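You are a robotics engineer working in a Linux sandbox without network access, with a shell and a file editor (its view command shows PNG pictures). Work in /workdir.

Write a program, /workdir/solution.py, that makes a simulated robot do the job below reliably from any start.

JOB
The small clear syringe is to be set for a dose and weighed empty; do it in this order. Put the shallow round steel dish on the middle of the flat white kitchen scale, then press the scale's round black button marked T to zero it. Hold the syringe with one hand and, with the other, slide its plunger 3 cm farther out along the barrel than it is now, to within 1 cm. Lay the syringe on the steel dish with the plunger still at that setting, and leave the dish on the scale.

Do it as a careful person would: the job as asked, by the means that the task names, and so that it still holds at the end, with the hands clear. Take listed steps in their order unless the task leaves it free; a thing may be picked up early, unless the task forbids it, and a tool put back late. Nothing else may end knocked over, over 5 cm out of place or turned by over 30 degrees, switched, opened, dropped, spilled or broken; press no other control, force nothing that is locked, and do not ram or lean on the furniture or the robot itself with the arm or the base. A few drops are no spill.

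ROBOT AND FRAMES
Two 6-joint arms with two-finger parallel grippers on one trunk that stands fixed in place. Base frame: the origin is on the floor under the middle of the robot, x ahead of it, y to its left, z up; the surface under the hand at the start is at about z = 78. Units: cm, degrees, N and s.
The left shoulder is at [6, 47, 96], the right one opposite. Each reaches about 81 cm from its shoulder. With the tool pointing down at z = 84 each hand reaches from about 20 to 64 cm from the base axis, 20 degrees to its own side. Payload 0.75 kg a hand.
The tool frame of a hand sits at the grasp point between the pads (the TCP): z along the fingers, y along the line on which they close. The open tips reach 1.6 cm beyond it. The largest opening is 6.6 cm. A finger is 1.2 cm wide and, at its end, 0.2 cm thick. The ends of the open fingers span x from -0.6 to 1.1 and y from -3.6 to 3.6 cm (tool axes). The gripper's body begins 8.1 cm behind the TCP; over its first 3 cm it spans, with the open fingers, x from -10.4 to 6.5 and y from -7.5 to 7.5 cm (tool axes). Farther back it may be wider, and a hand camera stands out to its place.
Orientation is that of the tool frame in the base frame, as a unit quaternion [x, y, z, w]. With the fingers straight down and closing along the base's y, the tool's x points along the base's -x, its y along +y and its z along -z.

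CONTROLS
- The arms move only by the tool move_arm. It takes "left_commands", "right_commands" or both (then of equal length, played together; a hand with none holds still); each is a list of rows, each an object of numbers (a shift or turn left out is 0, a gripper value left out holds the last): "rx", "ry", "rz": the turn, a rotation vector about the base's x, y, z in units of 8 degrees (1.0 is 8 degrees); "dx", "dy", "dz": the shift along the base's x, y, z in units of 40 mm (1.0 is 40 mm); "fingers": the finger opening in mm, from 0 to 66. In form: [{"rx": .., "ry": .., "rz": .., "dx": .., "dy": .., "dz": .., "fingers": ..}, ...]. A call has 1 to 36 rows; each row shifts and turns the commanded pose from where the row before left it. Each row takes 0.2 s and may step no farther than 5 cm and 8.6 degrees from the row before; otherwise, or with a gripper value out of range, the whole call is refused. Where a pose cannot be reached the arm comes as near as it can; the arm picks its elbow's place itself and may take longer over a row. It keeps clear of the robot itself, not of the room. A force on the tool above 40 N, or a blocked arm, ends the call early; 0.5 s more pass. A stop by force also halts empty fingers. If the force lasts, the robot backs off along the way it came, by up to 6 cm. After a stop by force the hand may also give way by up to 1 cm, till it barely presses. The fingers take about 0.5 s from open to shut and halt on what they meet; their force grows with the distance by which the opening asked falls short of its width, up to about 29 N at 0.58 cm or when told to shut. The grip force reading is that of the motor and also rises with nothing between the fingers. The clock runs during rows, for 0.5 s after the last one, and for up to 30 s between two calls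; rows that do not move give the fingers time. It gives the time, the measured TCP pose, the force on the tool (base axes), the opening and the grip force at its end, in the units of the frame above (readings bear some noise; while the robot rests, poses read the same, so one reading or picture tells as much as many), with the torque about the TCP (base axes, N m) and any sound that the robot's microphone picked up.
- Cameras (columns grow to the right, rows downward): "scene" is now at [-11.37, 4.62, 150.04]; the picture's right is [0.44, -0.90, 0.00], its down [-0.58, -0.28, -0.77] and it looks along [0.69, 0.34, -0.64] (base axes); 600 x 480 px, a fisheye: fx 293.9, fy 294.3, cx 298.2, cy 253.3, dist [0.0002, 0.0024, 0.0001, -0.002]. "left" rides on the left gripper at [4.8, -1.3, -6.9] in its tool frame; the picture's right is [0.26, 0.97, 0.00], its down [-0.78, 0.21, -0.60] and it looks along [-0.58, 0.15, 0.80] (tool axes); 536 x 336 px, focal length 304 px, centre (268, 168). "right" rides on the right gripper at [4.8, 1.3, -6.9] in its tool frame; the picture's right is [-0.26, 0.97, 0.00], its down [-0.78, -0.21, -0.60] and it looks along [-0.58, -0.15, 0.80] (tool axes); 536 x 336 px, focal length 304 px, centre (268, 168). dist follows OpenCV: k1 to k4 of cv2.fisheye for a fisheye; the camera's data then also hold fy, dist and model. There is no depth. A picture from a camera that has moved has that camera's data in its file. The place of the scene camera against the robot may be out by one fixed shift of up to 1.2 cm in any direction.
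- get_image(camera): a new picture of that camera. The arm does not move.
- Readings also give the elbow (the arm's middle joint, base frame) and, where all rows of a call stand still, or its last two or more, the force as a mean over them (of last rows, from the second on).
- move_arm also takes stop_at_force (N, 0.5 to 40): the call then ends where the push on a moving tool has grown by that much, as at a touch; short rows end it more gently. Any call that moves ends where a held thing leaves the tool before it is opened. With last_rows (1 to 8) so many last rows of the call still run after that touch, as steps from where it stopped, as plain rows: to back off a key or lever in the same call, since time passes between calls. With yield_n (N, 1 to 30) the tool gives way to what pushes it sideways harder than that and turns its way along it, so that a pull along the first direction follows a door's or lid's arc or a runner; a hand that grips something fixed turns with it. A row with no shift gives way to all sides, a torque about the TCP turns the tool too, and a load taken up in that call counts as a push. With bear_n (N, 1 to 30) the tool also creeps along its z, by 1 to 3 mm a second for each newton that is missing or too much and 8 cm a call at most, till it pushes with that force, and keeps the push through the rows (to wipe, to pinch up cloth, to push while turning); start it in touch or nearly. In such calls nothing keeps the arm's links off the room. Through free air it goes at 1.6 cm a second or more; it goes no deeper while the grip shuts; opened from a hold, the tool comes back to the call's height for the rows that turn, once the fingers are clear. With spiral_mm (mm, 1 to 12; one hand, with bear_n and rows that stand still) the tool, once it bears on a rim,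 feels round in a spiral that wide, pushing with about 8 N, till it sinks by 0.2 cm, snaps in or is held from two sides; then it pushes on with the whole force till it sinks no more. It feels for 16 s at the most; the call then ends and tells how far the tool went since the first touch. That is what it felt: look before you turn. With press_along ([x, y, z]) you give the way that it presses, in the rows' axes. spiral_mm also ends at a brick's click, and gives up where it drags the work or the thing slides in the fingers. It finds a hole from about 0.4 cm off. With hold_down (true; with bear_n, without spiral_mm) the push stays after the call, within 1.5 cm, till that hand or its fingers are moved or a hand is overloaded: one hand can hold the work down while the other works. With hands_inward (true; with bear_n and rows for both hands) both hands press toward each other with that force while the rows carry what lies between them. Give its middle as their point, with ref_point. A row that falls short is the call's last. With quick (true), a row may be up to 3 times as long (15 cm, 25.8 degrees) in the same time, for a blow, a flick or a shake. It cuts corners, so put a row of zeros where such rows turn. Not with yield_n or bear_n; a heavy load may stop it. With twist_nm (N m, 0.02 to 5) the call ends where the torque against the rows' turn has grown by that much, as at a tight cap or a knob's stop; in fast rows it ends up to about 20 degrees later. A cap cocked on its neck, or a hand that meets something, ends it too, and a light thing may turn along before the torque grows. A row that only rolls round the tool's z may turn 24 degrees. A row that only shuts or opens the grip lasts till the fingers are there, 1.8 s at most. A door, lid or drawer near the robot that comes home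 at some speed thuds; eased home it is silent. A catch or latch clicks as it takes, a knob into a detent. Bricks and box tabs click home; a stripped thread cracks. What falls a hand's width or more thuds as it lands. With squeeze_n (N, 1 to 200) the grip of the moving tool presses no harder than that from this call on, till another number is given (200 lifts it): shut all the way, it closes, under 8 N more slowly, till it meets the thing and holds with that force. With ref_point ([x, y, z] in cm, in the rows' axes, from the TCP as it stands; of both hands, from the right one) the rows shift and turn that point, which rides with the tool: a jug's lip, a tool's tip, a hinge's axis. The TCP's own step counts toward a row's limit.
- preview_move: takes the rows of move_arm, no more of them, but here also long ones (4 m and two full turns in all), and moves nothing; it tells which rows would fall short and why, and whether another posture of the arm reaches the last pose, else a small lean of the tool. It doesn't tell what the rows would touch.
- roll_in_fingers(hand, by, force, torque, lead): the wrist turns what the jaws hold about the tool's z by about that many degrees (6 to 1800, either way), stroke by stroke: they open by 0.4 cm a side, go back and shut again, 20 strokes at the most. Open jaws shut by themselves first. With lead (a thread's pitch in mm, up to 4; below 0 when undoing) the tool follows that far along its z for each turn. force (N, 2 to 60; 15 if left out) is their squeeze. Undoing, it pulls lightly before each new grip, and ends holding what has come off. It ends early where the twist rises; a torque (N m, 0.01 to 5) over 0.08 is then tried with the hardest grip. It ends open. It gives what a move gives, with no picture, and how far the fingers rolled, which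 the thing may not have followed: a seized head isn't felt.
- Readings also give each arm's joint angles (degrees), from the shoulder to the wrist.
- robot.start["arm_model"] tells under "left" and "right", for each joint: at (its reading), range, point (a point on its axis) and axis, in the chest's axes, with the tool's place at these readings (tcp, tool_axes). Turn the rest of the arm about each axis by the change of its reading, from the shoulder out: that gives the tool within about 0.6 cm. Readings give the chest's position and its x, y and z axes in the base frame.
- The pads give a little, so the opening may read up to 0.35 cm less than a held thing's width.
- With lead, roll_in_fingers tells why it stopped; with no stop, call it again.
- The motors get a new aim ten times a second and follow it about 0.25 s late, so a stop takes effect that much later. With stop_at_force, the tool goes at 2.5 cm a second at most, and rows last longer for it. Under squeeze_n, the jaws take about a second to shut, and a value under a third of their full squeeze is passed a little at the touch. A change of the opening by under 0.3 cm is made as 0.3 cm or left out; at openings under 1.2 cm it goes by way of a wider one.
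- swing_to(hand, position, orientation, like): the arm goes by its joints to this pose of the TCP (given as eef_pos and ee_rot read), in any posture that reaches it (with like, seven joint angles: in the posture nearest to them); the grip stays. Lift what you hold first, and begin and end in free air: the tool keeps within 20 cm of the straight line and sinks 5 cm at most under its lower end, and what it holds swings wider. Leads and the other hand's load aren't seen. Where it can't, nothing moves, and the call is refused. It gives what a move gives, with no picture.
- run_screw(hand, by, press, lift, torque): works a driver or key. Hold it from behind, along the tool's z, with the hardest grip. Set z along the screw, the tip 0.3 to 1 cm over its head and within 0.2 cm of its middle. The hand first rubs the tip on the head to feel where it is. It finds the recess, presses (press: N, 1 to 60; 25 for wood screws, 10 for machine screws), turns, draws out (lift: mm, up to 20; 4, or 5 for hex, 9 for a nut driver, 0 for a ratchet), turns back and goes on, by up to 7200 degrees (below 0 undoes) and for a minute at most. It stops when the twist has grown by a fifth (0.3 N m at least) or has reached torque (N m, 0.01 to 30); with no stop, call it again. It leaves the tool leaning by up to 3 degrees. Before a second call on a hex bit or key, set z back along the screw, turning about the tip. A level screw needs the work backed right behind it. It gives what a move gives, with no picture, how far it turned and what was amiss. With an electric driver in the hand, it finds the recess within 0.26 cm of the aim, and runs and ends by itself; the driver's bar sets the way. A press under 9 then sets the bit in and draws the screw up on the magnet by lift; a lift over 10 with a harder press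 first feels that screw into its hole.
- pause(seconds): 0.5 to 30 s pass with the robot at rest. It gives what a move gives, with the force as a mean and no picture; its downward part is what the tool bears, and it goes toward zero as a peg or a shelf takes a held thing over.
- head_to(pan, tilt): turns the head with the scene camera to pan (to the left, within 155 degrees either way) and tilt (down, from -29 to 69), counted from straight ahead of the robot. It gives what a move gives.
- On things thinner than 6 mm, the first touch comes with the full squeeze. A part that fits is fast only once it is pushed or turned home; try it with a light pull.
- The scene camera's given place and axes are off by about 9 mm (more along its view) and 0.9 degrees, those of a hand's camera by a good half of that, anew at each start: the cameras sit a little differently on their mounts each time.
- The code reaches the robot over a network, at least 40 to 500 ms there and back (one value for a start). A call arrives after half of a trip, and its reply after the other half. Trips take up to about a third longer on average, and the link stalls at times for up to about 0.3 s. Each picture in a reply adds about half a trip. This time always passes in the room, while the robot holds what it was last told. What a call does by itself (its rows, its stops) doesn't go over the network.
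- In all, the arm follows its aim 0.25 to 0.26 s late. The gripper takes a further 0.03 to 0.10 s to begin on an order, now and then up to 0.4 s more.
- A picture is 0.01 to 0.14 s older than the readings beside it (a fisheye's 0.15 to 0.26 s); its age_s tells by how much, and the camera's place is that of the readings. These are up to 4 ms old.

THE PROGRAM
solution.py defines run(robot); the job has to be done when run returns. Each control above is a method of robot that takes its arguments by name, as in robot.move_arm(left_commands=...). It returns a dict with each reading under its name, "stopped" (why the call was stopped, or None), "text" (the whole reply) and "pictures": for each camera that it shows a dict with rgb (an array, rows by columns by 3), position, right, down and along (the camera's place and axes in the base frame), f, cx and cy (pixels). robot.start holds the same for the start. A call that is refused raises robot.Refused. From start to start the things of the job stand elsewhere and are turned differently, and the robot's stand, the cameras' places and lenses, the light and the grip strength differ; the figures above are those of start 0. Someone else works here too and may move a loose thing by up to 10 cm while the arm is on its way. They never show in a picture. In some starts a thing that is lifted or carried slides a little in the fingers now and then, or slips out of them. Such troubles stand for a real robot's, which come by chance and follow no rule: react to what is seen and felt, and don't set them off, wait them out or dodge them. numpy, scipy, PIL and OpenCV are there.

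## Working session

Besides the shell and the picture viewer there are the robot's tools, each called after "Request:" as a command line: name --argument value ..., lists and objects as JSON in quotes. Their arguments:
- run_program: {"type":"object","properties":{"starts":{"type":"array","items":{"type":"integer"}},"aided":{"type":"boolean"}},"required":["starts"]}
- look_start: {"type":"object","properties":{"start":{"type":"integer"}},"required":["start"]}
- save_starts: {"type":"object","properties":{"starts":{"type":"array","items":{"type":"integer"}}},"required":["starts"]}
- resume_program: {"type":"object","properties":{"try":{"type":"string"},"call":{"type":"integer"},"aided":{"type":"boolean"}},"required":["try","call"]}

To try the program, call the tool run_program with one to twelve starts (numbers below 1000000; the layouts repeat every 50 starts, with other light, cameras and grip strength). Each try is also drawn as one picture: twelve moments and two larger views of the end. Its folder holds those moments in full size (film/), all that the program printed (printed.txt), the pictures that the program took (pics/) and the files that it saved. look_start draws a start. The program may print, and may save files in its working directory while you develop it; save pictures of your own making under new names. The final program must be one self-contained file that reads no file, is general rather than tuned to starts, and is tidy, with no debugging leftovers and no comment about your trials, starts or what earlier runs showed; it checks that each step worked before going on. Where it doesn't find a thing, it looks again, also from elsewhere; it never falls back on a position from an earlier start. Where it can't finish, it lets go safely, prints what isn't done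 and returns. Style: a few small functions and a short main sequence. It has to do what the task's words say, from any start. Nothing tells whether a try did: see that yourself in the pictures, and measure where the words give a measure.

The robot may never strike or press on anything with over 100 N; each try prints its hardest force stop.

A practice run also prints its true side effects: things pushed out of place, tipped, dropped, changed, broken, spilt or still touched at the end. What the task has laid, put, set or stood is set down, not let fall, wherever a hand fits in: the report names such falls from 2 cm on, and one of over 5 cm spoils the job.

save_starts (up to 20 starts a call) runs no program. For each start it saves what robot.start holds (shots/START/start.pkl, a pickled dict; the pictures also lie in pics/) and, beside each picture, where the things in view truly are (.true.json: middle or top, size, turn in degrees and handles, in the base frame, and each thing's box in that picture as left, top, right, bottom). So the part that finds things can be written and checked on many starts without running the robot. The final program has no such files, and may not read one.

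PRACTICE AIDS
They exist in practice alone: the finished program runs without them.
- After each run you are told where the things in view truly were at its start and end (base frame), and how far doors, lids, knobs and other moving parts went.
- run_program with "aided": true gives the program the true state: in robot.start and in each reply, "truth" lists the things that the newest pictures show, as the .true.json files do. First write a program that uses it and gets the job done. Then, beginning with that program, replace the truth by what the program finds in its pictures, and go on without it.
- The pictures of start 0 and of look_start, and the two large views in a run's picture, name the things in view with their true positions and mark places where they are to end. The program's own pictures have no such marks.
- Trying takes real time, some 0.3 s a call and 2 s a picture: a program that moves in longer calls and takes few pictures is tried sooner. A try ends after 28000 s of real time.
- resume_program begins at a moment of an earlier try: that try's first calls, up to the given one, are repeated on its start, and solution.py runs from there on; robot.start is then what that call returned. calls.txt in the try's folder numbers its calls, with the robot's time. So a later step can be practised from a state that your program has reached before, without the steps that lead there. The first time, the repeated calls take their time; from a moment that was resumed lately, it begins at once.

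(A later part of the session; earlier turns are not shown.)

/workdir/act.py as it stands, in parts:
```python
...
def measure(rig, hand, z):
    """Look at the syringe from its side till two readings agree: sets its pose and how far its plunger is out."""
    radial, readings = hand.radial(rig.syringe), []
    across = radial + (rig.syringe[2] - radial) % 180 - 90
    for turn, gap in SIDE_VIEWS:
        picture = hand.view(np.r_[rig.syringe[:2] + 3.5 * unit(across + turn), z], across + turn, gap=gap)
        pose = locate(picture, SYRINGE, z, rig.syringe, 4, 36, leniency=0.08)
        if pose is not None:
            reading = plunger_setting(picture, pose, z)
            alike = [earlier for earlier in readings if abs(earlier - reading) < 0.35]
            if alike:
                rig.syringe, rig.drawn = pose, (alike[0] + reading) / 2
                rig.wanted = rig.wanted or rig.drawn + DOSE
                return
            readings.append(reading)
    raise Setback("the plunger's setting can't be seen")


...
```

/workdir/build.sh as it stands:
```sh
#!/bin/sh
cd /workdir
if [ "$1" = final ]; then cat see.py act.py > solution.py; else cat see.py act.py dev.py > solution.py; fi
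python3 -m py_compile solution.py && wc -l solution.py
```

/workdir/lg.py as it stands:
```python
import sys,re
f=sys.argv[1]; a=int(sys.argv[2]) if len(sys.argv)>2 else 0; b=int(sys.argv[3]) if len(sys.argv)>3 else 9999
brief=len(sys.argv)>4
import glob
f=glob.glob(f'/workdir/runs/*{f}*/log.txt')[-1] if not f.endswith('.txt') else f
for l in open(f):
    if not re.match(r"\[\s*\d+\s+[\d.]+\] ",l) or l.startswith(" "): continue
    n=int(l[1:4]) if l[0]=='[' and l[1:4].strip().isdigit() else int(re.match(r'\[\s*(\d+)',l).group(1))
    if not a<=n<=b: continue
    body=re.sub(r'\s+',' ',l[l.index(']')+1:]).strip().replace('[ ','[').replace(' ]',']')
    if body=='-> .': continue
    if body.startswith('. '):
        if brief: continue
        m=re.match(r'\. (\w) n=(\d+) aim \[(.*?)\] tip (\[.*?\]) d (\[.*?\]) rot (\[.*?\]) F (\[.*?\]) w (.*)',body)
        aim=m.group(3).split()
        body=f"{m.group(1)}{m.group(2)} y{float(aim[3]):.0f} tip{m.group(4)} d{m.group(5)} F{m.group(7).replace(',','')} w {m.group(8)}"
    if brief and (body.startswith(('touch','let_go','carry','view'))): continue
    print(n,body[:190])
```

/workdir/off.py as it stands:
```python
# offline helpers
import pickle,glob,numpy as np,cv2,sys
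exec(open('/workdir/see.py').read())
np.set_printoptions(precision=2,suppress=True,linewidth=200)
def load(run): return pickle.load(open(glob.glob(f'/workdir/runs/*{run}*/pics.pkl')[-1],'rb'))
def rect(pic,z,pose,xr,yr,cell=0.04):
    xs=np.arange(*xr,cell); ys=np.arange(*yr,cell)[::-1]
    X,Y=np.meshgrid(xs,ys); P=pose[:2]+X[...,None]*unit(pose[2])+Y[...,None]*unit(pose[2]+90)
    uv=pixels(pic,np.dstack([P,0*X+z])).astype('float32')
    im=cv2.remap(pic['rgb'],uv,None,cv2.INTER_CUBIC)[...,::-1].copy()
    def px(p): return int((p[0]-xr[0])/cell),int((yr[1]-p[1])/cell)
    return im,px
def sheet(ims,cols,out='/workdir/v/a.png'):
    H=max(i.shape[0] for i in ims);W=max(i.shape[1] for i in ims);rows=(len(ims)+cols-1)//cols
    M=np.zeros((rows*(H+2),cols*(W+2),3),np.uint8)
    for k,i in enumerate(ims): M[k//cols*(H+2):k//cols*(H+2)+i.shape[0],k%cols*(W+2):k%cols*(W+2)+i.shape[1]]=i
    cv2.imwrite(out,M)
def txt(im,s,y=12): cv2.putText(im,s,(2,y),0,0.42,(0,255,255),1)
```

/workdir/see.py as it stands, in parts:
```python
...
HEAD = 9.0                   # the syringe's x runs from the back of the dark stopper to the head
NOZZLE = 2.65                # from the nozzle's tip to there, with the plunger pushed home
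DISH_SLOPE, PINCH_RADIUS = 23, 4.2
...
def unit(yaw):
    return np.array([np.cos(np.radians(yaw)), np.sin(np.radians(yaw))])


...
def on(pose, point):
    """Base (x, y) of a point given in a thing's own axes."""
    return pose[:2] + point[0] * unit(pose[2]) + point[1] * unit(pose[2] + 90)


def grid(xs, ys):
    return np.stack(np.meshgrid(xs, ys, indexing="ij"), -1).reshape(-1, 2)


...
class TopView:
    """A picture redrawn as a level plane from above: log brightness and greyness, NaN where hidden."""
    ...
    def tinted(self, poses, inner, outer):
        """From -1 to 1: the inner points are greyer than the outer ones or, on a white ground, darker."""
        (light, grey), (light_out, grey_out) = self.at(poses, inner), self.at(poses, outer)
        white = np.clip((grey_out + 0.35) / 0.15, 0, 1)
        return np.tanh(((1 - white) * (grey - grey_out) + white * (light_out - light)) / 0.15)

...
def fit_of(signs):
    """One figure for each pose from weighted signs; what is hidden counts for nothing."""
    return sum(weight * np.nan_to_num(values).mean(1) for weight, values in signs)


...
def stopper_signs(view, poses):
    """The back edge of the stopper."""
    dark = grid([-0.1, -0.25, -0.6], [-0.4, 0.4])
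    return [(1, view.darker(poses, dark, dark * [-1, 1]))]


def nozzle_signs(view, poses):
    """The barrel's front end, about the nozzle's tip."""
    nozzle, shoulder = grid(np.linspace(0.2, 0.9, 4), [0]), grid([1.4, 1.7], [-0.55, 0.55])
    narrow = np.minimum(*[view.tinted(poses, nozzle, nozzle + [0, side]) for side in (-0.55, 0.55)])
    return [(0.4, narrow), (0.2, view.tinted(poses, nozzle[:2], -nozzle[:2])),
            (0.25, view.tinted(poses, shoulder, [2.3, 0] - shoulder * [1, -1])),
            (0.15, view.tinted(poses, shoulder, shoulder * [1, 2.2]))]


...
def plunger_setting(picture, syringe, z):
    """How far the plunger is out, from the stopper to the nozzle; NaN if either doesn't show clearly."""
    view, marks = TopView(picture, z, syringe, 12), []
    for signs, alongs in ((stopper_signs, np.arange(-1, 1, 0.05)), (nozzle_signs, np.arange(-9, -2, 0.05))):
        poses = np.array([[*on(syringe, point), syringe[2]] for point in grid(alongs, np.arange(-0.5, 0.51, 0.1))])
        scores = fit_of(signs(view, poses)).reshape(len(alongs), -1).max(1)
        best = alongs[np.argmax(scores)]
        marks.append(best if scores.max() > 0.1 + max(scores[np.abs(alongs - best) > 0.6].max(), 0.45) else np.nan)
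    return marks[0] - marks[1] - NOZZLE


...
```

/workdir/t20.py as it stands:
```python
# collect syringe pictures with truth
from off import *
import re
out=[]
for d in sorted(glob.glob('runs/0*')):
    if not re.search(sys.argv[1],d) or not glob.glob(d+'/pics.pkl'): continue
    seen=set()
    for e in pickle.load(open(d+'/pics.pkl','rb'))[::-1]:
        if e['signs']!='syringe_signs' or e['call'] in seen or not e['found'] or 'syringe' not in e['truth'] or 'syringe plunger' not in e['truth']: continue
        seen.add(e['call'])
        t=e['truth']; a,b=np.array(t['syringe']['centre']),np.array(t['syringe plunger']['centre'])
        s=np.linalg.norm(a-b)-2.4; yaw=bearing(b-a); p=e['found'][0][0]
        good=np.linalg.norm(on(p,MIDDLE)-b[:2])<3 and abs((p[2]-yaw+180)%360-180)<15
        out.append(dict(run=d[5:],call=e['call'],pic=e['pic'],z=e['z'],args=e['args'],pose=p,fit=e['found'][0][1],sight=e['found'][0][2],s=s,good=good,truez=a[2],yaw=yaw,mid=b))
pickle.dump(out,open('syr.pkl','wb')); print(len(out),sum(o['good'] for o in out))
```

```bash
cd /workdir; time OMP_NUM_THREADS=1 python3 t27.py; nproc; ls runs | tail -20
```

```text
dish start50 -0.0 +0.5 -0.0 +0.0 +0.2 +0.1 +0.0
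dish start52 -0.0 -0.0 +0.0 +0.3 +0.1 +0.0
dish start54 +0.0 +0.0 x -0.1 -0.1 -0.0
dish start56 -0.0 +0.1 +0.1 +0.0 +0.0 -0.0
dish start62 -0.1 +0.1 +0.1 -0.1 +0.1 -0.0
dish start65 -0.1 +0.1 -0.1 N-0.1 +0.1 -0.1
dish start82 +0.1 +0.3 +0.1 +0.1 +0.1 +0.2
dish start88 -0.1 -0.1 -0.1 +0.2 +0.1 -0.1
first start50 -0.1 -0.1 -0.1 +0.0 +0.0 -0.1
first start52 +0.1 N+0.0 +0.1 N+0.1 N-1.3 +0.1 +0.1
first start54 +0.0 -0.0 +0.0 -0.1 +0.0 -0.0
first start56 +0.1 -0.1 +0.1 +0.1 +0.1 +0.0
first start62 +0.1 -0.0 -0.0 +0.0 +0.1 -0.0
first start65 -0.0 -0.1 -0.0 N-0.0 +0.1 -0.0
first start82 +0.3 +0.4 N+0.3 +0.5 N-1.1 +0.1
first start88 +0.1 +0.1 N-0.0 +0.0 +0.2 +0.1
st1 start50 N+0.0 N+0.0 N+0.1 +0.0 +0.1
st1 start52 N+0.1 N-0.0 N+0.1 +0.1 N+0.1 N+0.1 N+0.1 N-0.1 N+0.0 +0.1 +0.1 N+0.1 +0.1 N+0.1 N+0.0
st1 start54 -0.0 -0.0
st1 start56 N+0.1 -0.1 N+0.1 +0.0
st1 start62 -0.0 -0.0
st1 start65 +0.0 -0.0
st1 start82 N+0.1 N+0.1 N+0.1 -0.1 N+0.1 N+0.1 N+0.1 N+0.1 N+0.1 -0.1 N+0.1 N+0.1 N+0.1 N+0.0 N+0.1 -0.1 N+0.1 N+0.1 N+0.1 +0.0 N+0.1 -0.0 N+0.1 -0.1 N+0.1 N+0.2
st1 start88 N-0.0 -0.1 N+0.0 -0.1
st4 start50 +0.2 +0.1 +0.1 +0.1 +0.1 +0.1
st4 start52 +0.3 -0.1 -4.1 -0.0 +0.2 +0.2 -3.9 +0.2
st4 start54 +0.0 -0.0 +0.0 +0.1 +0.1 +0.0
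st4 start56 +0.1 +0.1 +0.1 +0.1 +0.1 +0.1
st4 start62 -0.1 -0.1 +0.1 -0.3 +0.1 -0.0
st4 start65 N-0.2 -0.2 N-4.0 N-0.2 N-4.3 N-0.1 -0.1 -0.1 +0.0 -0.2 +0.1 -0.0
st4 start82 -0.0 -5.0 N-0.0 N-3.8 -4.4 -0.0 +0.0 N-0.2 +0.1 -0.0
st4 start88 -0.0 -0.1 +0.0 -0.0 +0.0 +0.0
2
013_start29
013_start30
013_start31
013_start32
014_start32
014_start33
014_start34
014_start35
015_start36
015_start37
015_start38
015_start39
016_start50
016_start52
016_start54
016_start56
016_start62
016_start65
016_start82
016_start88
real	0m11.578s
user	0m19.082s
sys	0m2.828s
```

```bash
cd /workdir; cat > t28.py <<'E'
from off import *
D=[e for e in pickle.load(open('syr.pkl','rb')) if e['args'][1]==4][::-1]
R=pickle.load(open('r27.pkl','rb'))
ims=[];cnt={}
for e,r in zip(D,R):
    if not e['good'] or e['fit']<0.57: continue
    err=r[1]-r[4]-NOZZLE-e['s']
    if not (np.isnan(r[0]) or abs(err)>0.4): continue
    key=(e['run'],round(e['s']),e['z']>82,abs(err)>0.4); cnt[key]=cnt.get(key,0)+1
    if cnt[key]>(2 if abs(err)>0.4 else 1): continue
    view=TopView(e['pic'],e['z'],e['pose'],12); alongs=np.arange(-9,-2,0.05); s=e['pose']
    poses = np.array([[*on(s, point), s[2]] for point in grid(alongs, np.arange(-0.5, 0.51, 0.1))])
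    sc=fit_of(nozzle_signs(view,poses)).reshape(len(alongs),-1).max(1)
    im,px=rect(e['pic'],e['z'],e['pose'],(-9.5,3),(-1.8,1.8),0.028)
    pts=np.int32([px((a,-1.8+1.0*max(v,0))) for a,v in zip(alongs,sc)]); cv2.polylines(im,[pts],False,(0,0,255),1)
    x=r[1]-NOZZLE-e['s']; cv2.line(im,px((x,1.8)),px((x,1)),(0,255,0),1)
    txt(im,f"{e['run']} s={e['s']:.1f} err={err:.1f} {r[5]:.2f}/{r[6]:.2f}",12); ims.append(im)
print(len(ims)); sheet(ims[:24],3)
E
python3 t28.py
```

```text
19
```

View /workdir/v/a.png

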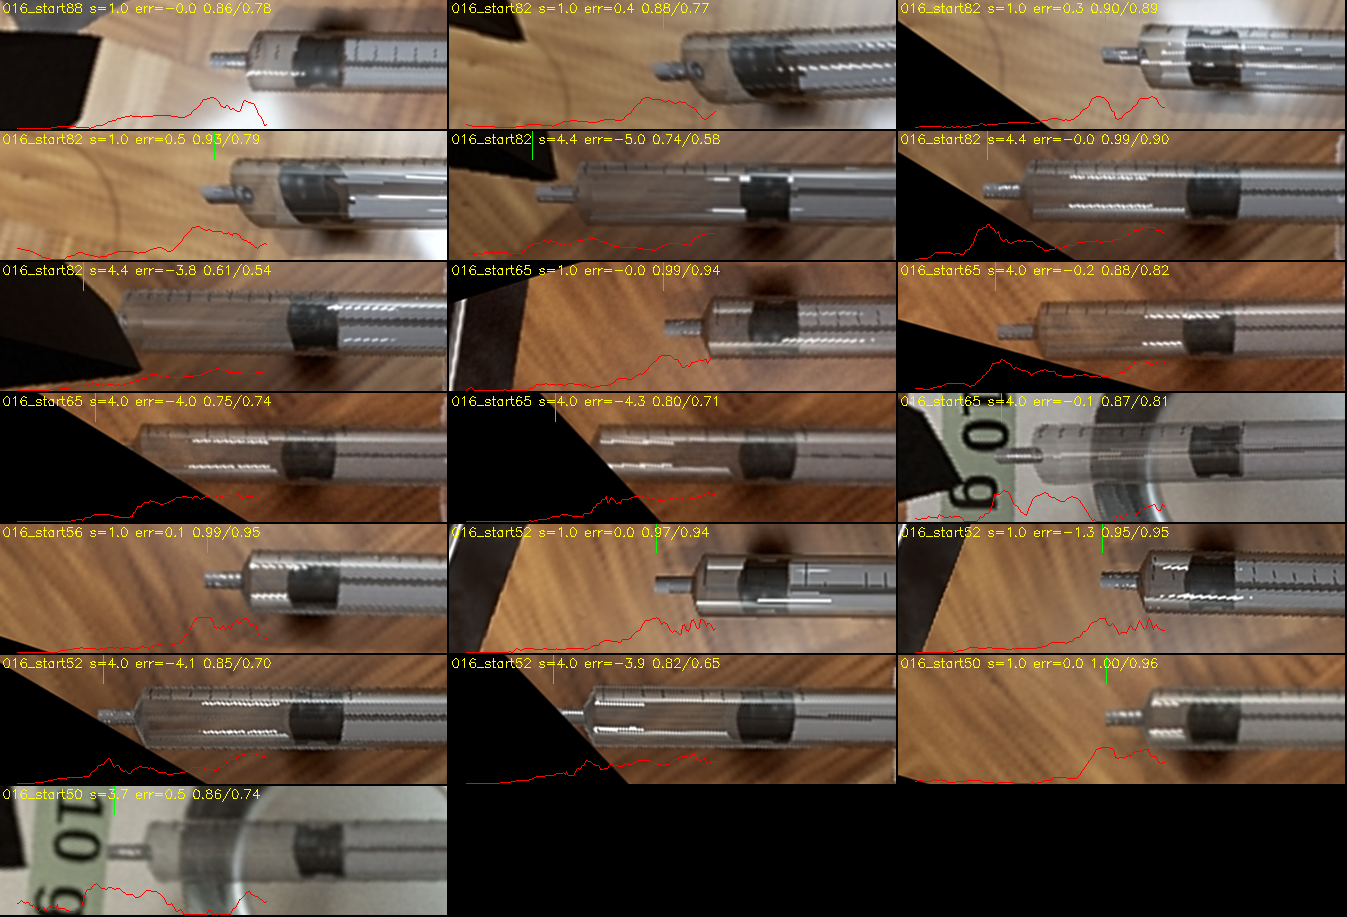

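```bash
cd /workdir; cat > t29.py <<'E'
from off import *
from multiprocessing import Pool
D=[e for e in pickle.load(open('syr.pkl','rb')) if e['args'][1]==4 and e['good'] and e['fit']>0.57][::-1]
alongs=np.arange(-9,-2,0.05); lat=np.arange(-0.5,0.51,0.1)
def feats(view,poses):
    nozzle, shoulder = grid(np.linspace(0.2, 0.9, 4), [0]), grid([1.4, 1.7], [-0.55, 0.55])
    narrow = np.minimum(*[view.tinted(poses, nozzle, nozzle + [0, side]) for side in (-0.55, 0.55)])
    beyond=grid(np.linspace(-1.2,0.6,4),[-0.6,0.6])
    beyond2=grid(np.linspace(-1.5,-0.3,4),[-0.6,-0.2,0.2,0.6])
    out2=np.c_[beyond2[:,0],np.sign(beyond2[:,1])*1.3]
    side=grid(np.linspace(0.2,0.8,3),[-0.55,0.55])
    F=[narrow, view.tinted(poses, nozzle[:2], -nozzle[:2]), view.tinted(poses, shoulder, [2.3, 0] - shoulder * [1, -1]),
       view.tinted(poses, shoulder, shoulder * [1, 2.2]),
       np.maximum(view.tinted(poses,beyond,beyond*[1,2.2]),0), np.maximum(view.tinted(poses,beyond2,out2),0), np.maximum(view.tinted(poses,side,side*[1,2.3]),0)]
    return np.array([np.nan_to_num(f).mean(1) for f in F]+[np.isfinite(np.hstack(F[:4])).mean(1)])
def f(k):
    e=D[k]; s=e['pose']; view=TopView(e['pic'],e['z'],s,12)
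    al=np.arange(-1,1,0.05)
    poses = np.array([[*on(s, point), s[2]] for point in grid(al, lat)])
    sc=fit_of(stopper_signs(view,poses)).reshape(len(al),-1).max(1); b=al[np.argmax(sc)]
    ok=sc.max()>0.1+max(sc[np.abs(al-b)>0.6].max(),0.45)
    poses = np.array([[*on(s, point), s[2]] for point in grid(alongs, lat)])
    return b if ok else np.nan, feats(view,poses).reshape(-1,len(alongs),len(lat))
if __name__=='__main__':
    R=Pool(2).map(f,range(len(D))); pickle.dump(([dict(e,pic=None) for e in D],R),open('r29.pkl','wb'))
E
OMP_NUM_THREADS=1 python3 t29.py
cat > t30.py <<'E'
import pickle,numpy as np,itertools
D,R=pickle.load(open('r29.pkl','rb')); alongs=np.arange(-9,-2,0.05); lat=np.arange(-0.5,0.51,0.1)
def ev(w,L=0.5,margin=0.1,floor=0.45,latpen=0,show=False):
    ok=bad=nan=0; rows={}; errs=[]; worst=-9; marg=[]
    for e,(b,F) in zip(D,R):
        sc=(np.tensordot(w,F[:len(w)],1)-latpen*np.abs(lat))[:,np.abs(lat)<L+.01].max(1); best=alongs[np.argmax(sc)]
        ru=sc[np.abs(alongs-best)>0.6].max(); acc=sc.max()>margin+max(ru,floor) and np.isfinite(b)
        err=b-best-2.65-e['s']
        if not acc: nan+=1
        elif abs(err)>0.6: bad+=1
        else: ok+=1; errs.append(err)
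        true=b-2.65-e['s']; worst=max(worst,np.nanmax(np.r_[-9,sc[np.abs(alongs-true)>0.9]]))
        kind='dish' if e['z']>82 else 'first' if e['s']<2 and e['mid'][0]>37.2 else 'st%d'%round(e['s'])
        rows.setdefault((kind,e['run']),[]).append(('' if acc else 'N')+'%+.1f(%.2f/%.2f)'%(err,sc.max(),ru))
    if show:
        for k in sorted(rows): print(k[0],k[1][4:],' '.join(rows[k][:8]))
    return ok,bad,nan,round(np.mean(errs),2),round(np.std(errs),2),round(worst,2)
if __name__=='__main__':
    b=[.4,.2,.25,.15]
    print(ev(b))
    for L in (0.5,0.4,0.3,0.2): print('L',L,ev(b,L))
    for k in (4,5,6):
        for x in (0.2,0.4,0.6):
            w=np.zeros(7); w[:4]=b; w[k]=-x; print(k,x,ev(w),ev(w,0.3))
E
python3 t30.py
```

```text
(159, 4, 54, np.float64(0.04), np.float64(0.11), np.float64(0.98))
L 0.5 (159, 4, 54, np.float64(0.04), np.float64(0.11), np.float64(0.98))
L 0.4 (162, 4, 51, np.float64(0.04), np.float64(0.11), np.float64(0.98))
L 0.3 (164, 4, 49, np.float64(0.04), np.float64(0.12), np.float64(0.98))
L 0.2 (175, 5, 37, np.float64(0.05), np.float64(0.11), np.float64(0.97))
4 0.2 (195, 2, 20, np.float64(0.05), np.float64(0.13), np.float64(0.88)) (200, 1, 16, np.float64(0.05), np.float64(0.13), np.float64(0.88))
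4 0.4 (208, 1, 8, np.float64(0.06), np.float64(0.13), np.float64(0.79)) (211, 1, 5, np.float64(0.06), np.float64(0.13), np.float64(0.79))
4 0.6 (207, 1, 9, np.float64(0.06), np.float64(0.13), np.float64(0.73)) (210, 1, 6, np.float64(0.06), np.float64(0.13), np.float64(0.71))
5 0.2 (191, 0, 26, np.float64(0.05), np.float64(0.13), np.float64(0.89)) (194, 0, 23, np.float64(0.05), np.float64(0.13), np.float64(0.89))
5 0.4 (206, 1, 10, np.float64(0.06), np.float64(0.13), np.float64(0.82)) (208, 1, 8, np.float64(0.05), np.float64(0.13), np.float64(0.82))
5 0.6 (206, 2, 9, np.float64(0.06), np.float64(0.14), np.float64(0.77)) (209, 1, 7, np.float64(0.06), np.float64(0.14), np.float64(0.77))
6 0.2 (205, 3, 9, np.float64(0.08), np.float64(0.12), np.float64(0.83)) (210, 2, 5, np.float64(0.08), np.float64(0.12), np.float64(0.8))
6 0.4 (207, 2, 8, np.float64(0.08), np.float64(0.12), np.float64(0.81)) (210, 0, 7, np.float64(0.08), np.float64(0.13), np.float64(0.77))
6 0.6 (204, 0, 13, np.float64(0.09), np.float64(0.13), np.float64(0.81)) (209, 0, 8, np.float64(0.09), np.float64(0.13), np.float64(0.77))
```

```bash
cd /workdir; cat > t31.py <<'E'
from t30 import *
b=[.4,.2,.25,.15]
for k in (4,6):
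  for x in (0.4,0.5,0.6):
    for floor in (0.45,0.55,0.6):
      w=np.zeros(7); w[:4]=b; w[k]=-x; print(k,x,floor,ev(w,0.3,floor=floor),ev(w,0.4,floor=floor))
w=np.zeros(7); w[:4]=b; w[4]=-.3; w[6]=-.3; print(ev(w,0.3,floor=0.55))
w=np.zeros(7); w[:4]=b; w[4]=-.5; print(ev(w,0.3,floor=0.55,show=True))
E
python3 t31.py | sed 's/np.float64//g'
```

```text
4 0.4 0.45 (211, 1, 5, (0.06), (0.13), (0.79)) (211, 1, 5, (0.06), (0.13), (0.79))
4 0.4 0.55 (209, 0, 8, (0.06), (0.13), (0.79)) (210, 0, 7, (0.06), (0.13), (0.79))
4 0.4 0.6 (208, 0, 9, (0.06), (0.13), (0.79)) (209, 0, 8, (0.06), (0.13), (0.79))
4 0.5 0.45 (211, 1, 5, (0.06), (0.14), (0.75)) (211, 1, 5, (0.06), (0.13), (0.75))
4 0.5 0.55 (209, 0, 8, (0.06), (0.13), (0.75)) (210, 0, 7, (0.06), (0.13), (0.75))
4 0.5 0.6 (205, 0, 12, (0.06), (0.13), (0.75)) (206, 0, 11, (0.06), (0.13), (0.75))
4 0.6 0.45 (210, 1, 6, (0.06), (0.13), (0.71)) (209, 1, 7, (0.06), (0.13), (0.71))
4 0.6 0.55 (207, 0, 10, (0.06), (0.13), (0.71)) (207, 0, 10, (0.06), (0.13), (0.71))
4 0.6 0.6 (203, 0, 14, (0.06), (0.13), (0.71)) (203, 0, 14, (0.06), (0.13), (0.71))
6 0.4 0.45 (210, 0, 7, (0.08), (0.13), (0.77)) (208, 0, 9, (0.09), (0.13), (0.81))
6 0.4 0.55 (208, 0, 9, (0.09), (0.13), (0.77)) (207, 0, 10, (0.09), (0.13), (0.81))
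6 0.4 0.6 (207, 0, 10, (0.09), (0.13), (0.77)) (206, 0, 11, (0.09), (0.12), (0.81))
6 0.5 0.45 (210, 0, 7, (0.09), (0.13), (0.77)) (209, 0, 8, (0.09), (0.13), (0.81))
6 0.5 0.55 (208, 0, 9, (0.09), (0.13), (0.77)) (208, 0, 9, (0.09), (0.13), (0.81))
6 0.5 0.6 (205, 0, 12, (0.09), (0.13), (0.77)) (205, 0, 12, (0.09), (0.13), (0.81))
6 0.6 0.45 (209, 0, 8, (0.09), (0.13), (0.77)) (208, 0, 9, (0.09), (0.13), (0.81))
6 0.6 0.55 (206, 0, 11, (0.09), (0.13), (0.77)) (206, 0, 11, (0.09), (0.13), (0.81))
6 0.6 0.6 (205, 0, 12, (0.09), (0.13), (0.77)) (205, 0, 12, (0.09), (0.13), (0.81))
(207, 0, 10, (0.07), (0.13), (0.74))
dish start50 -0.1(0.91/0.56) +0.5(0.84/0.74) +0.0(0.97/0.47) -0.0(0.92/0.45) +0.2(0.69/0.34) +0.1(0.99/0.40) +0.0(0.93/0.49)
dish start52 +0.0(0.97/0.44) +0.2(0.91/0.56) -0.0(0.96/0.54) +0.4(0.86/0.65) +0.1(0.98/0.57) +0.1(0.97/0.40)
dish start54 -0.2(0.96/0.53) +0.0(0.96/0.53) -0.1(0.96/0.47) -0.1(0.96/0.26) -0.0(0.95/0.38)
dish start56 +0.0(0.98/0.42) +0.2(0.97/0.49) +0.0(0.97/0.54) +0.2(0.87/0.55) +0.0(0.97/0.51) +0.0(0.97/0.41)
dish start62 -0.1(0.85/0.34) -0.1(0.94/0.48) +0.1(0.94/0.44) -0.2(0.80/0.45) +0.1(0.94/0.63) -0.1(0.96/0.38)
dish start65 -0.1(0.95/0.55) -0.1(0.83/0.57) -0.1(0.89/0.66) -0.1(0.78/0.40) +0.0(0.96/0.48) -0.1(0.92/0.63)
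dish start82 +0.4(0.76/0.48) +0.2(0.87/0.39) -0.1(0.92/0.66) +0.1(0.85/0.34) -0.1(0.92/0.49) +0.0(0.82/0.35)
dish start88 -0.1(0.93/0.38) -0.2(0.85/0.65) -0.1(0.93/0.53) +0.2(0.95/0.48) +0.0(0.90/0.48) -0.1(0.88/0.32)
first start50 -0.1(0.91/0.60) -0.1(0.86/0.64) +0.0(0.95/0.67) +0.0(0.78/0.39) +0.1(0.96/0.69) -0.1(0.89/0.60)
first start52 +0.2(0.97/0.66) +0.1(0.88/0.73) +0.2(0.99/0.67) +0.3(0.99/0.68) +0.1(0.84/0.69) +0.1(0.98/0.58) +0.2(0.96/0.61)
first start54 +0.1(0.95/0.76) -0.0(0.95/0.63) +0.0(0.96/0.50) -0.1(0.93/0.55) +0.0(0.91/0.53) +0.1(0.94/0.69)
first start56 -0.0(0.91/0.56) +0.0(0.91/0.52) +0.2(0.92/0.60) +0.2(0.89/0.53) -0.0(0.94/0.60) +0.0(0.94/0.61)
first start62 -0.0(0.92/0.71) -0.0(0.88/0.59) -0.1(0.97/0.65) +0.1(0.91/0.60) +0.0(0.95/0.72) -0.0(0.88/0.54)
first start65 +0.2(0.94/0.70) +0.1(0.91/0.70) +0.1(0.97/0.66) -0.1(0.92/0.68) +0.2(0.95/0.70) +0.2(0.96/0.69)
first start82 +0.3(0.87/0.46) +0.4(0.83/0.67) +0.3(0.81/0.36) +0.5(0.91/0.70) N+0.3(0.61/0.42) +0.2(0.86/0.38)
first start88 +0.1(0.72/0.34) +0.1(0.82/0.31) +0.0(0.66/0.31) -0.2(0.69/0.30) +0.2(0.77/0.34) +0.1(0.85/0.33)
st1 start50 +0.2(0.94/0.72) +0.2(0.93/0.69) +0.3(0.96/0.73) +0.0(0.98/0.52) +0.4(0.96/0.69)
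st1 start52 +0.2(0.92/0.72) +0.1(0.92/0.71) +0.3(0.91/0.75) -0.0(0.96/0.39) +0.3(0.98/0.70) -0.0(0.90/0.71) +0.2(0.92/0.75) +0.1(0.91/0.72)
st1 start54 +0.0(0.97/0.57) -0.1(0.94/0.55)
st1 start56 +0.0(0.94/0.72) -0.1(0.95/0.57) +0.0(0.93/0.74) -0.0(0.94/0.46)
st1 start62 +0.1(0.98/0.63) +0.1(0.97/0.67)
st1 start65 -0.1(0.97/0.55) -0.1(0.95/0.56)
st1 start82 -0.1(0.88/0.70) +0.1(0.89/0.72) -0.1(0.89/0.69) +0.0(0.90/0.50) +0.0(0.89/0.66) +0.0(0.90/0.71) -0.1(0.88/0.70) +0.1(0.89/0.73)
st1 start88 -0.0(0.95/0.74) -0.1(0.94/0.51) +0.0(0.95/0.74) -0.1(0.97/0.64)
st4 start50 +0.2(0.94/0.53) +0.2(0.95/0.67) +0.2(0.97/0.57) +0.2(0.98/0.57) +0.4(0.97/0.62) +0.1(0.94/0.50)
st4 start52 +0.2(0.97/0.45) -0.1(0.99/0.52) -0.2(0.70/0.35) -0.0(0.87/0.38) +0.1(0.99/0.61) +0.3(1.00/0.66) N-0.9(0.54/0.34) +0.0(0.94/0.52)
st4 start54 +0.0(0.99/0.57) -0.1(0.97/0.62) +0.0(0.99/0.54) +0.1(0.95/0.69) +0.1(1.00/0.64) +0.1(0.94/0.62)
st4 start56 +0.1(1.00/0.54) +0.1(0.95/0.44) +0.1(0.95/0.37) -0.0(0.97/0.67) +0.0(0.95/0.64) -0.1(0.92/0.52)
st4 start62 +0.1(0.99/0.71) -0.0(0.99/0.63) -0.0(0.99/0.55) -0.1(0.89/0.62) +0.0(1.00/0.56) -0.1(0.98/0.53)
st4 start65 -0.2(0.87/0.57) -0.1(0.96/0.63) N-2.6(0.64/0.50) -0.2(0.77/0.61) N-1.6(0.63/0.58) -0.2(0.97/0.54) -0.1(0.98/0.59) -0.2(0.86/0.58)
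st4 start82 +0.0(0.91/0.44) N-0.3(0.43/0.27) -0.0(0.99/0.41) N-5.1(0.26/0.21) N-1.3(0.39/0.35) +0.1(0.88/0.37) +0.1(0.97/0.37) N-0.2(0.63/0.34)
st4 start88 -0.0(0.96/0.40) -0.1(0.94/0.37) -0.1(0.98/0.54) +0.0(0.97/0.54) +0.2(1.00/0.62) -0.0(0.93/0.40)
(209, 0, 8, (0.06), (0.13), (0.75))
```

```bash
cd /workdir; cp see.py see_v5.py; cp act.py act_v5.py; python3 - <<'E'
s=open('see.py').read()
s=s.replace('''    narrow = np.minimum(*[view.tinted(poses, nozzle, nozzle + [0, side]) for side in (-0.55, 0.55)])
''','''    narrow = np.minimum(*[view.tinted(poses, nozzle, nozzle + [0, side]) for side in (-0.55, 0.55)])
    beyond = grid(np.linspace(-1.2, 0.6, 4), [-0.6, 0.6])    # no barrel may show here
''')
s=s.replace('''            (0.15, view.tinted(poses, shoulder, shoulder * [1, 2.2]))]''','''            (0.15, view.tinted(poses, shoulder, shoulder * [1, 2.2])),
            (-0.45, np.maximum(view.tinted(poses, beyond, beyond * [1, 2.2]), 0))]''')
s=s.replace("np.arange(-0.5, 0.51, 0.1))])\n        scores","np.arange(-0.4, 0.41, 0.1))])\n        scores")
s=s.replace(".max(), 0.45) else np.nan)",".max(), 0.55) else np.nan)")
s=s.replace("NOZZLE = 2.65 ","NOZZLE = 2.7  ")
open('see.py','w').write(s)
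a=open('act.py').read()
a=a.replace('''    across = radial + (rig.syringe[2] - radial) % 180 - 90
''','''    across, middle = radial + (rig.syringe[2] - radial) % 180 - 90, on(rig.syringe, (-rig.drawn / 2, 0))
''')
a=a.replace("hand.view(np.r_[rig.syringe[:2] + 3.5 * unit(across + turn), z]","hand.view(np.r_[middle + 3 * unit(across + turn), z]")
open('act.py','w').write(a)
E
cat > t32.py <<'E'
from off import *
from multiprocessing import Pool
D=[e for e in pickle.load(open('syr.pkl','rb')) if e['good'] and e['fit']>0.57 and (len(sys.argv)>1 or e['args'][1]==4)][::-1]
def f(k):
    e=D[k]; return plunger_setting(e['pic'],e['pose'],e['z'])-e['s']
if __name__=='__main__':
    R=np.array(Pool(2).map(f,range(len(D))))
    print(len(R),'nan',np.isnan(R).sum(),'mean',np.nanmean(R),'sd',np.nanstd(R))
    for e,r in zip(D,R):
        if abs(r)>0.45: print(e['run'],e['call'],round(e['s'],2),round(e['z'],1),round(r,2))
E
OMP_NUM_THREADS=1 python3 t32.py; python3 t20.py '01[0-5]_';  OMP_NUM_THREADS=1 python3 t32.py all
```

```text
217 nan 7 mean 0.015251844181974254 sd 0.13405026059504646
016_start50 281 3.75 83.0 0.45
822 638
637 nan 153 mean 0.11524306772912034 sd 0.4798472963662461
014_start34 251 4.11 78.8 0.79
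014_start34 351 4.1 78.8 -4.85
014_start33 103 1.01 78.8 0.49
014_start32 103 1.04 78.8 0.61
014_start32 111 1.04 78.8 0.76
014_start32 145 0.96 78.8 0.54
014_start32 189 1.0 78.8 0.55
013_start32 100 1.04 78.8 0.46
013_start32 108 1.04 78.8 0.71
013_start32 142 1.04 78.8 0.46
013_start32 184 1.0 78.8 0.55
013_start29 259 4.0 78.8 0.75
013_start29 315 4.1 78.8 -0.45
013_start27 172 1.0 78.8 0.5
013_start27 280 4.04 80.6 -4.64
012_start29 136 1.04 78.8 -0.49
012_start29 347 4.0 78.8 0.75
012_start27 379 4.03 78.8 1.07
012_start27 381 4.03 78.8 1.02
012_start27 383 4.03 78.8 1.17
012_start27 385 4.03 78.8 1.02
012_start27 394 4.03 78.8 1.77
012_start27 421 4.01 78.8 1.09
012_start27 423 4.01 78.8 1.14
012_start27 425 4.01 78.8 0.94
012_start27 427 4.01 78.8 1.04
012_start27 436 4.01 78.8 1.79
012_start27 460 4.03 78.8 1.02
012_start27 463 4.03 78.8 1.07
012_start27 465 4.03 78.8 0.87
012_start27 467 4.03 78.8 1.02
012_start27 469 4.03 78.8 1.02
012_start27 487 4.03 78.8 1.12
012_start27 489 4.03 78.8 1.02
012_start27 491 4.03 78.8 0.92
012_start27 493 4.03 78.8 1.02
012_start27 508 4.03 78.8 1.07
012_start27 511 4.03 78.8 1.07
012_start27 513 4.03 78.8 1.02
012_start27 522 4.03 78.8 1.72
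012_start27 546 4.03 78.8 1.02
012_start27 549 4.03 78.8 1.07
012_start27 551 4.03 78.8 1.07
012_start27 560 4.03 78.8 1.72
012_start23 306 4.01 78.8 0.89
012_start23 308 4.01 78.8 0.49
012_start21 316 4.05 78.8 1.05
012_start21 322 4.05 78.8 0.75
012_start21 336 4.05 78.8 1.1
012_start21 342 4.05 78.8 0.75
012_start21 360 4.05 78.8 1.1
012_start21 366 4.05 78.8 0.75
012_start21 380 4.05 78.8 1.1
012_start21 384 4.05 78.8 1.0
012_start21 386 4.05 78.8 0.75
012_start21 400 4.05 78.8 1.1
012_start21 406 4.05 78.8 0.75
012_start21 424 4.05 78.8 1.1
012_start21 430 4.05 78.8 0.75
011_start24 176 1.07 78.8 0.48
011_start22 167 1.05 78.8 0.45
010_start18 106 1.02 78.8 -0.87
010_start15 241 4.21 80.6 0.79
```

```bash
cd /workdir; cat > t33.py <<'E'
from off import *
D=pickle.load(open('syr.pkl','rb')); ims=[]
want=[a.split(':') for a in sys.argv[1:]]
for e in D:
    if not any(r in e['run'] and int(c)==e['call'] for r,c in want): continue
    view=TopView(e['pic'],e['z'],e['pose'],12); alongs=np.arange(-9,-2,0.05); s=e['pose']
    poses = np.array([[*on(s, point), s[2]] for point in grid(alongs, np.arange(-0.4, 0.41, 0.1))])
    sc=fit_of(nozzle_signs(view,poses)).reshape(len(alongs),-1).max(1)
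    im,px=rect(e['pic'],e['z'],e['pose'],(-9.5,3),(-1.8,1.8),0.024)
    pts=np.int32([px((a,-1.8+1.0*max(v,0))) for a,v in zip(alongs,sc)]); cv2.polylines(im,[pts],False,(0,0,255),1)
    txt(im,f"{e['run']}:{e['call']} s={e['s']:.1f} z={e['truez']:.1f} r={plunger_setting(e['pic'],s,e['z']):.1f}",12); ims+=[im,cv2.resize(e['pic']['rgb'][...,::-1],None,fx=0.45,fy=0.45)]
sheet(ims,2)
E
python3 t33.py 014_start34:351 014_start34:251 013_start27:280 012_start27:379 012_start21:316 010_start18:106
```

```text
(no output)
```

View /workdir/v/a.png

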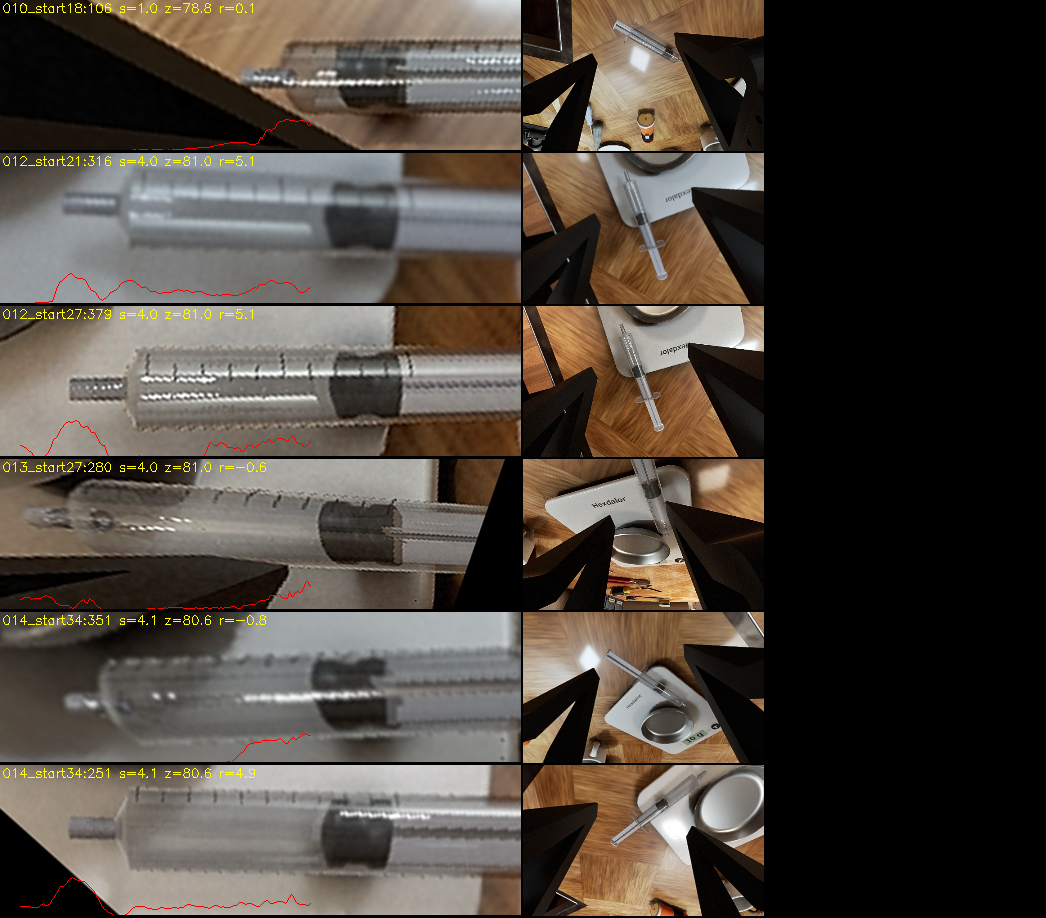

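```bash
cd /workdir; python3 - <<'E'
s=open('see.py').read()
s=s.replace('''    return marks[0] - marks[1] - NOZZLE
''','''    setting = marks[0] - marks[1] - NOZZLE
    return setting if setting > -0.3 else np.nan
''')
open('see.py','w').write(s)
E
cat fault.py; cat sb.py; ./build.sh; (echo "FAULTS=('move_dish','move_syringe','lay_syringe'); FRACTION={'lay_syringe':0.75}"; cat fault.py) >> solution.py
```

```text
# ---- development only: let a carried thing go part way, once for each kind of carry
_carry = Hand.carry
_DROPPED = set()
def _carry2(s, place, yaw, lean, level):
    who = sys._getframe(1).f_code.co_name
    if who == 'recover' or who in _DROPPED or who not in FAULTS: return _carry(s, place, yaw, lean, level)
    _DROPPED.add(who)
    rng = np.random.default_rng(int(abs(s.robot.start['left_eef_pos'][0]) * 100) + len(_DROPPED))
    f = FRACTION.get(who) or rng.choice([0.0, 0.2, 0.4, 0.6, 0.8, 1.0])
    mid = s.aim + f * (np.r_[place[:2], 0, yaw, lean] - s.aim)
    _carry(s, mid[:2], mid[3], mid[4:], level)
    print('test drop in', who, 'at', f, 'height', round(s.tip[2] - BENCH, 1))
    s.fingers(s.opening + 1.2); s.fingers(0, SQUEEZE)
    raise Setback('test drop')
Hand.carry = _carry2
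if 'relay' in FAULTS:
    _ds = dish_stretch
    _N = [0]
    _md = move_dish
    def move_dish(rig, hand, goal):
        _md(rig, hand, goal); _N[0] += 1; print('moved dish with', hand.side, 'to', goal)
    def dish_stretch(hand, place):
        return _ds(hand, place) + (20 if hand.side == 'left' and _N[0] == 0 and sys._getframe(1).f_code.co_name == 'find_dish' else 0)
# context of each setback, briefly
import subprocess,sys
run=sys.argv[1]; n=int(sys.argv[2]) if len(sys.argv)>2 else 14
L=subprocess.run(['python3','lg.py',run,'0','9999','b'],capture_output=True,text=True).stdout.split('\n')
L=[l for l in L if 'tare button' not in l]
last=None
for k,l in enumerate(L):
    if 'SETBACK' in l and l.split()[0]!=last:
        last=l.split()[0]; print('...'); print('\n'.join(x[:160] for x in L[max(0,k-n):k+1]))
1002 solution.py
```

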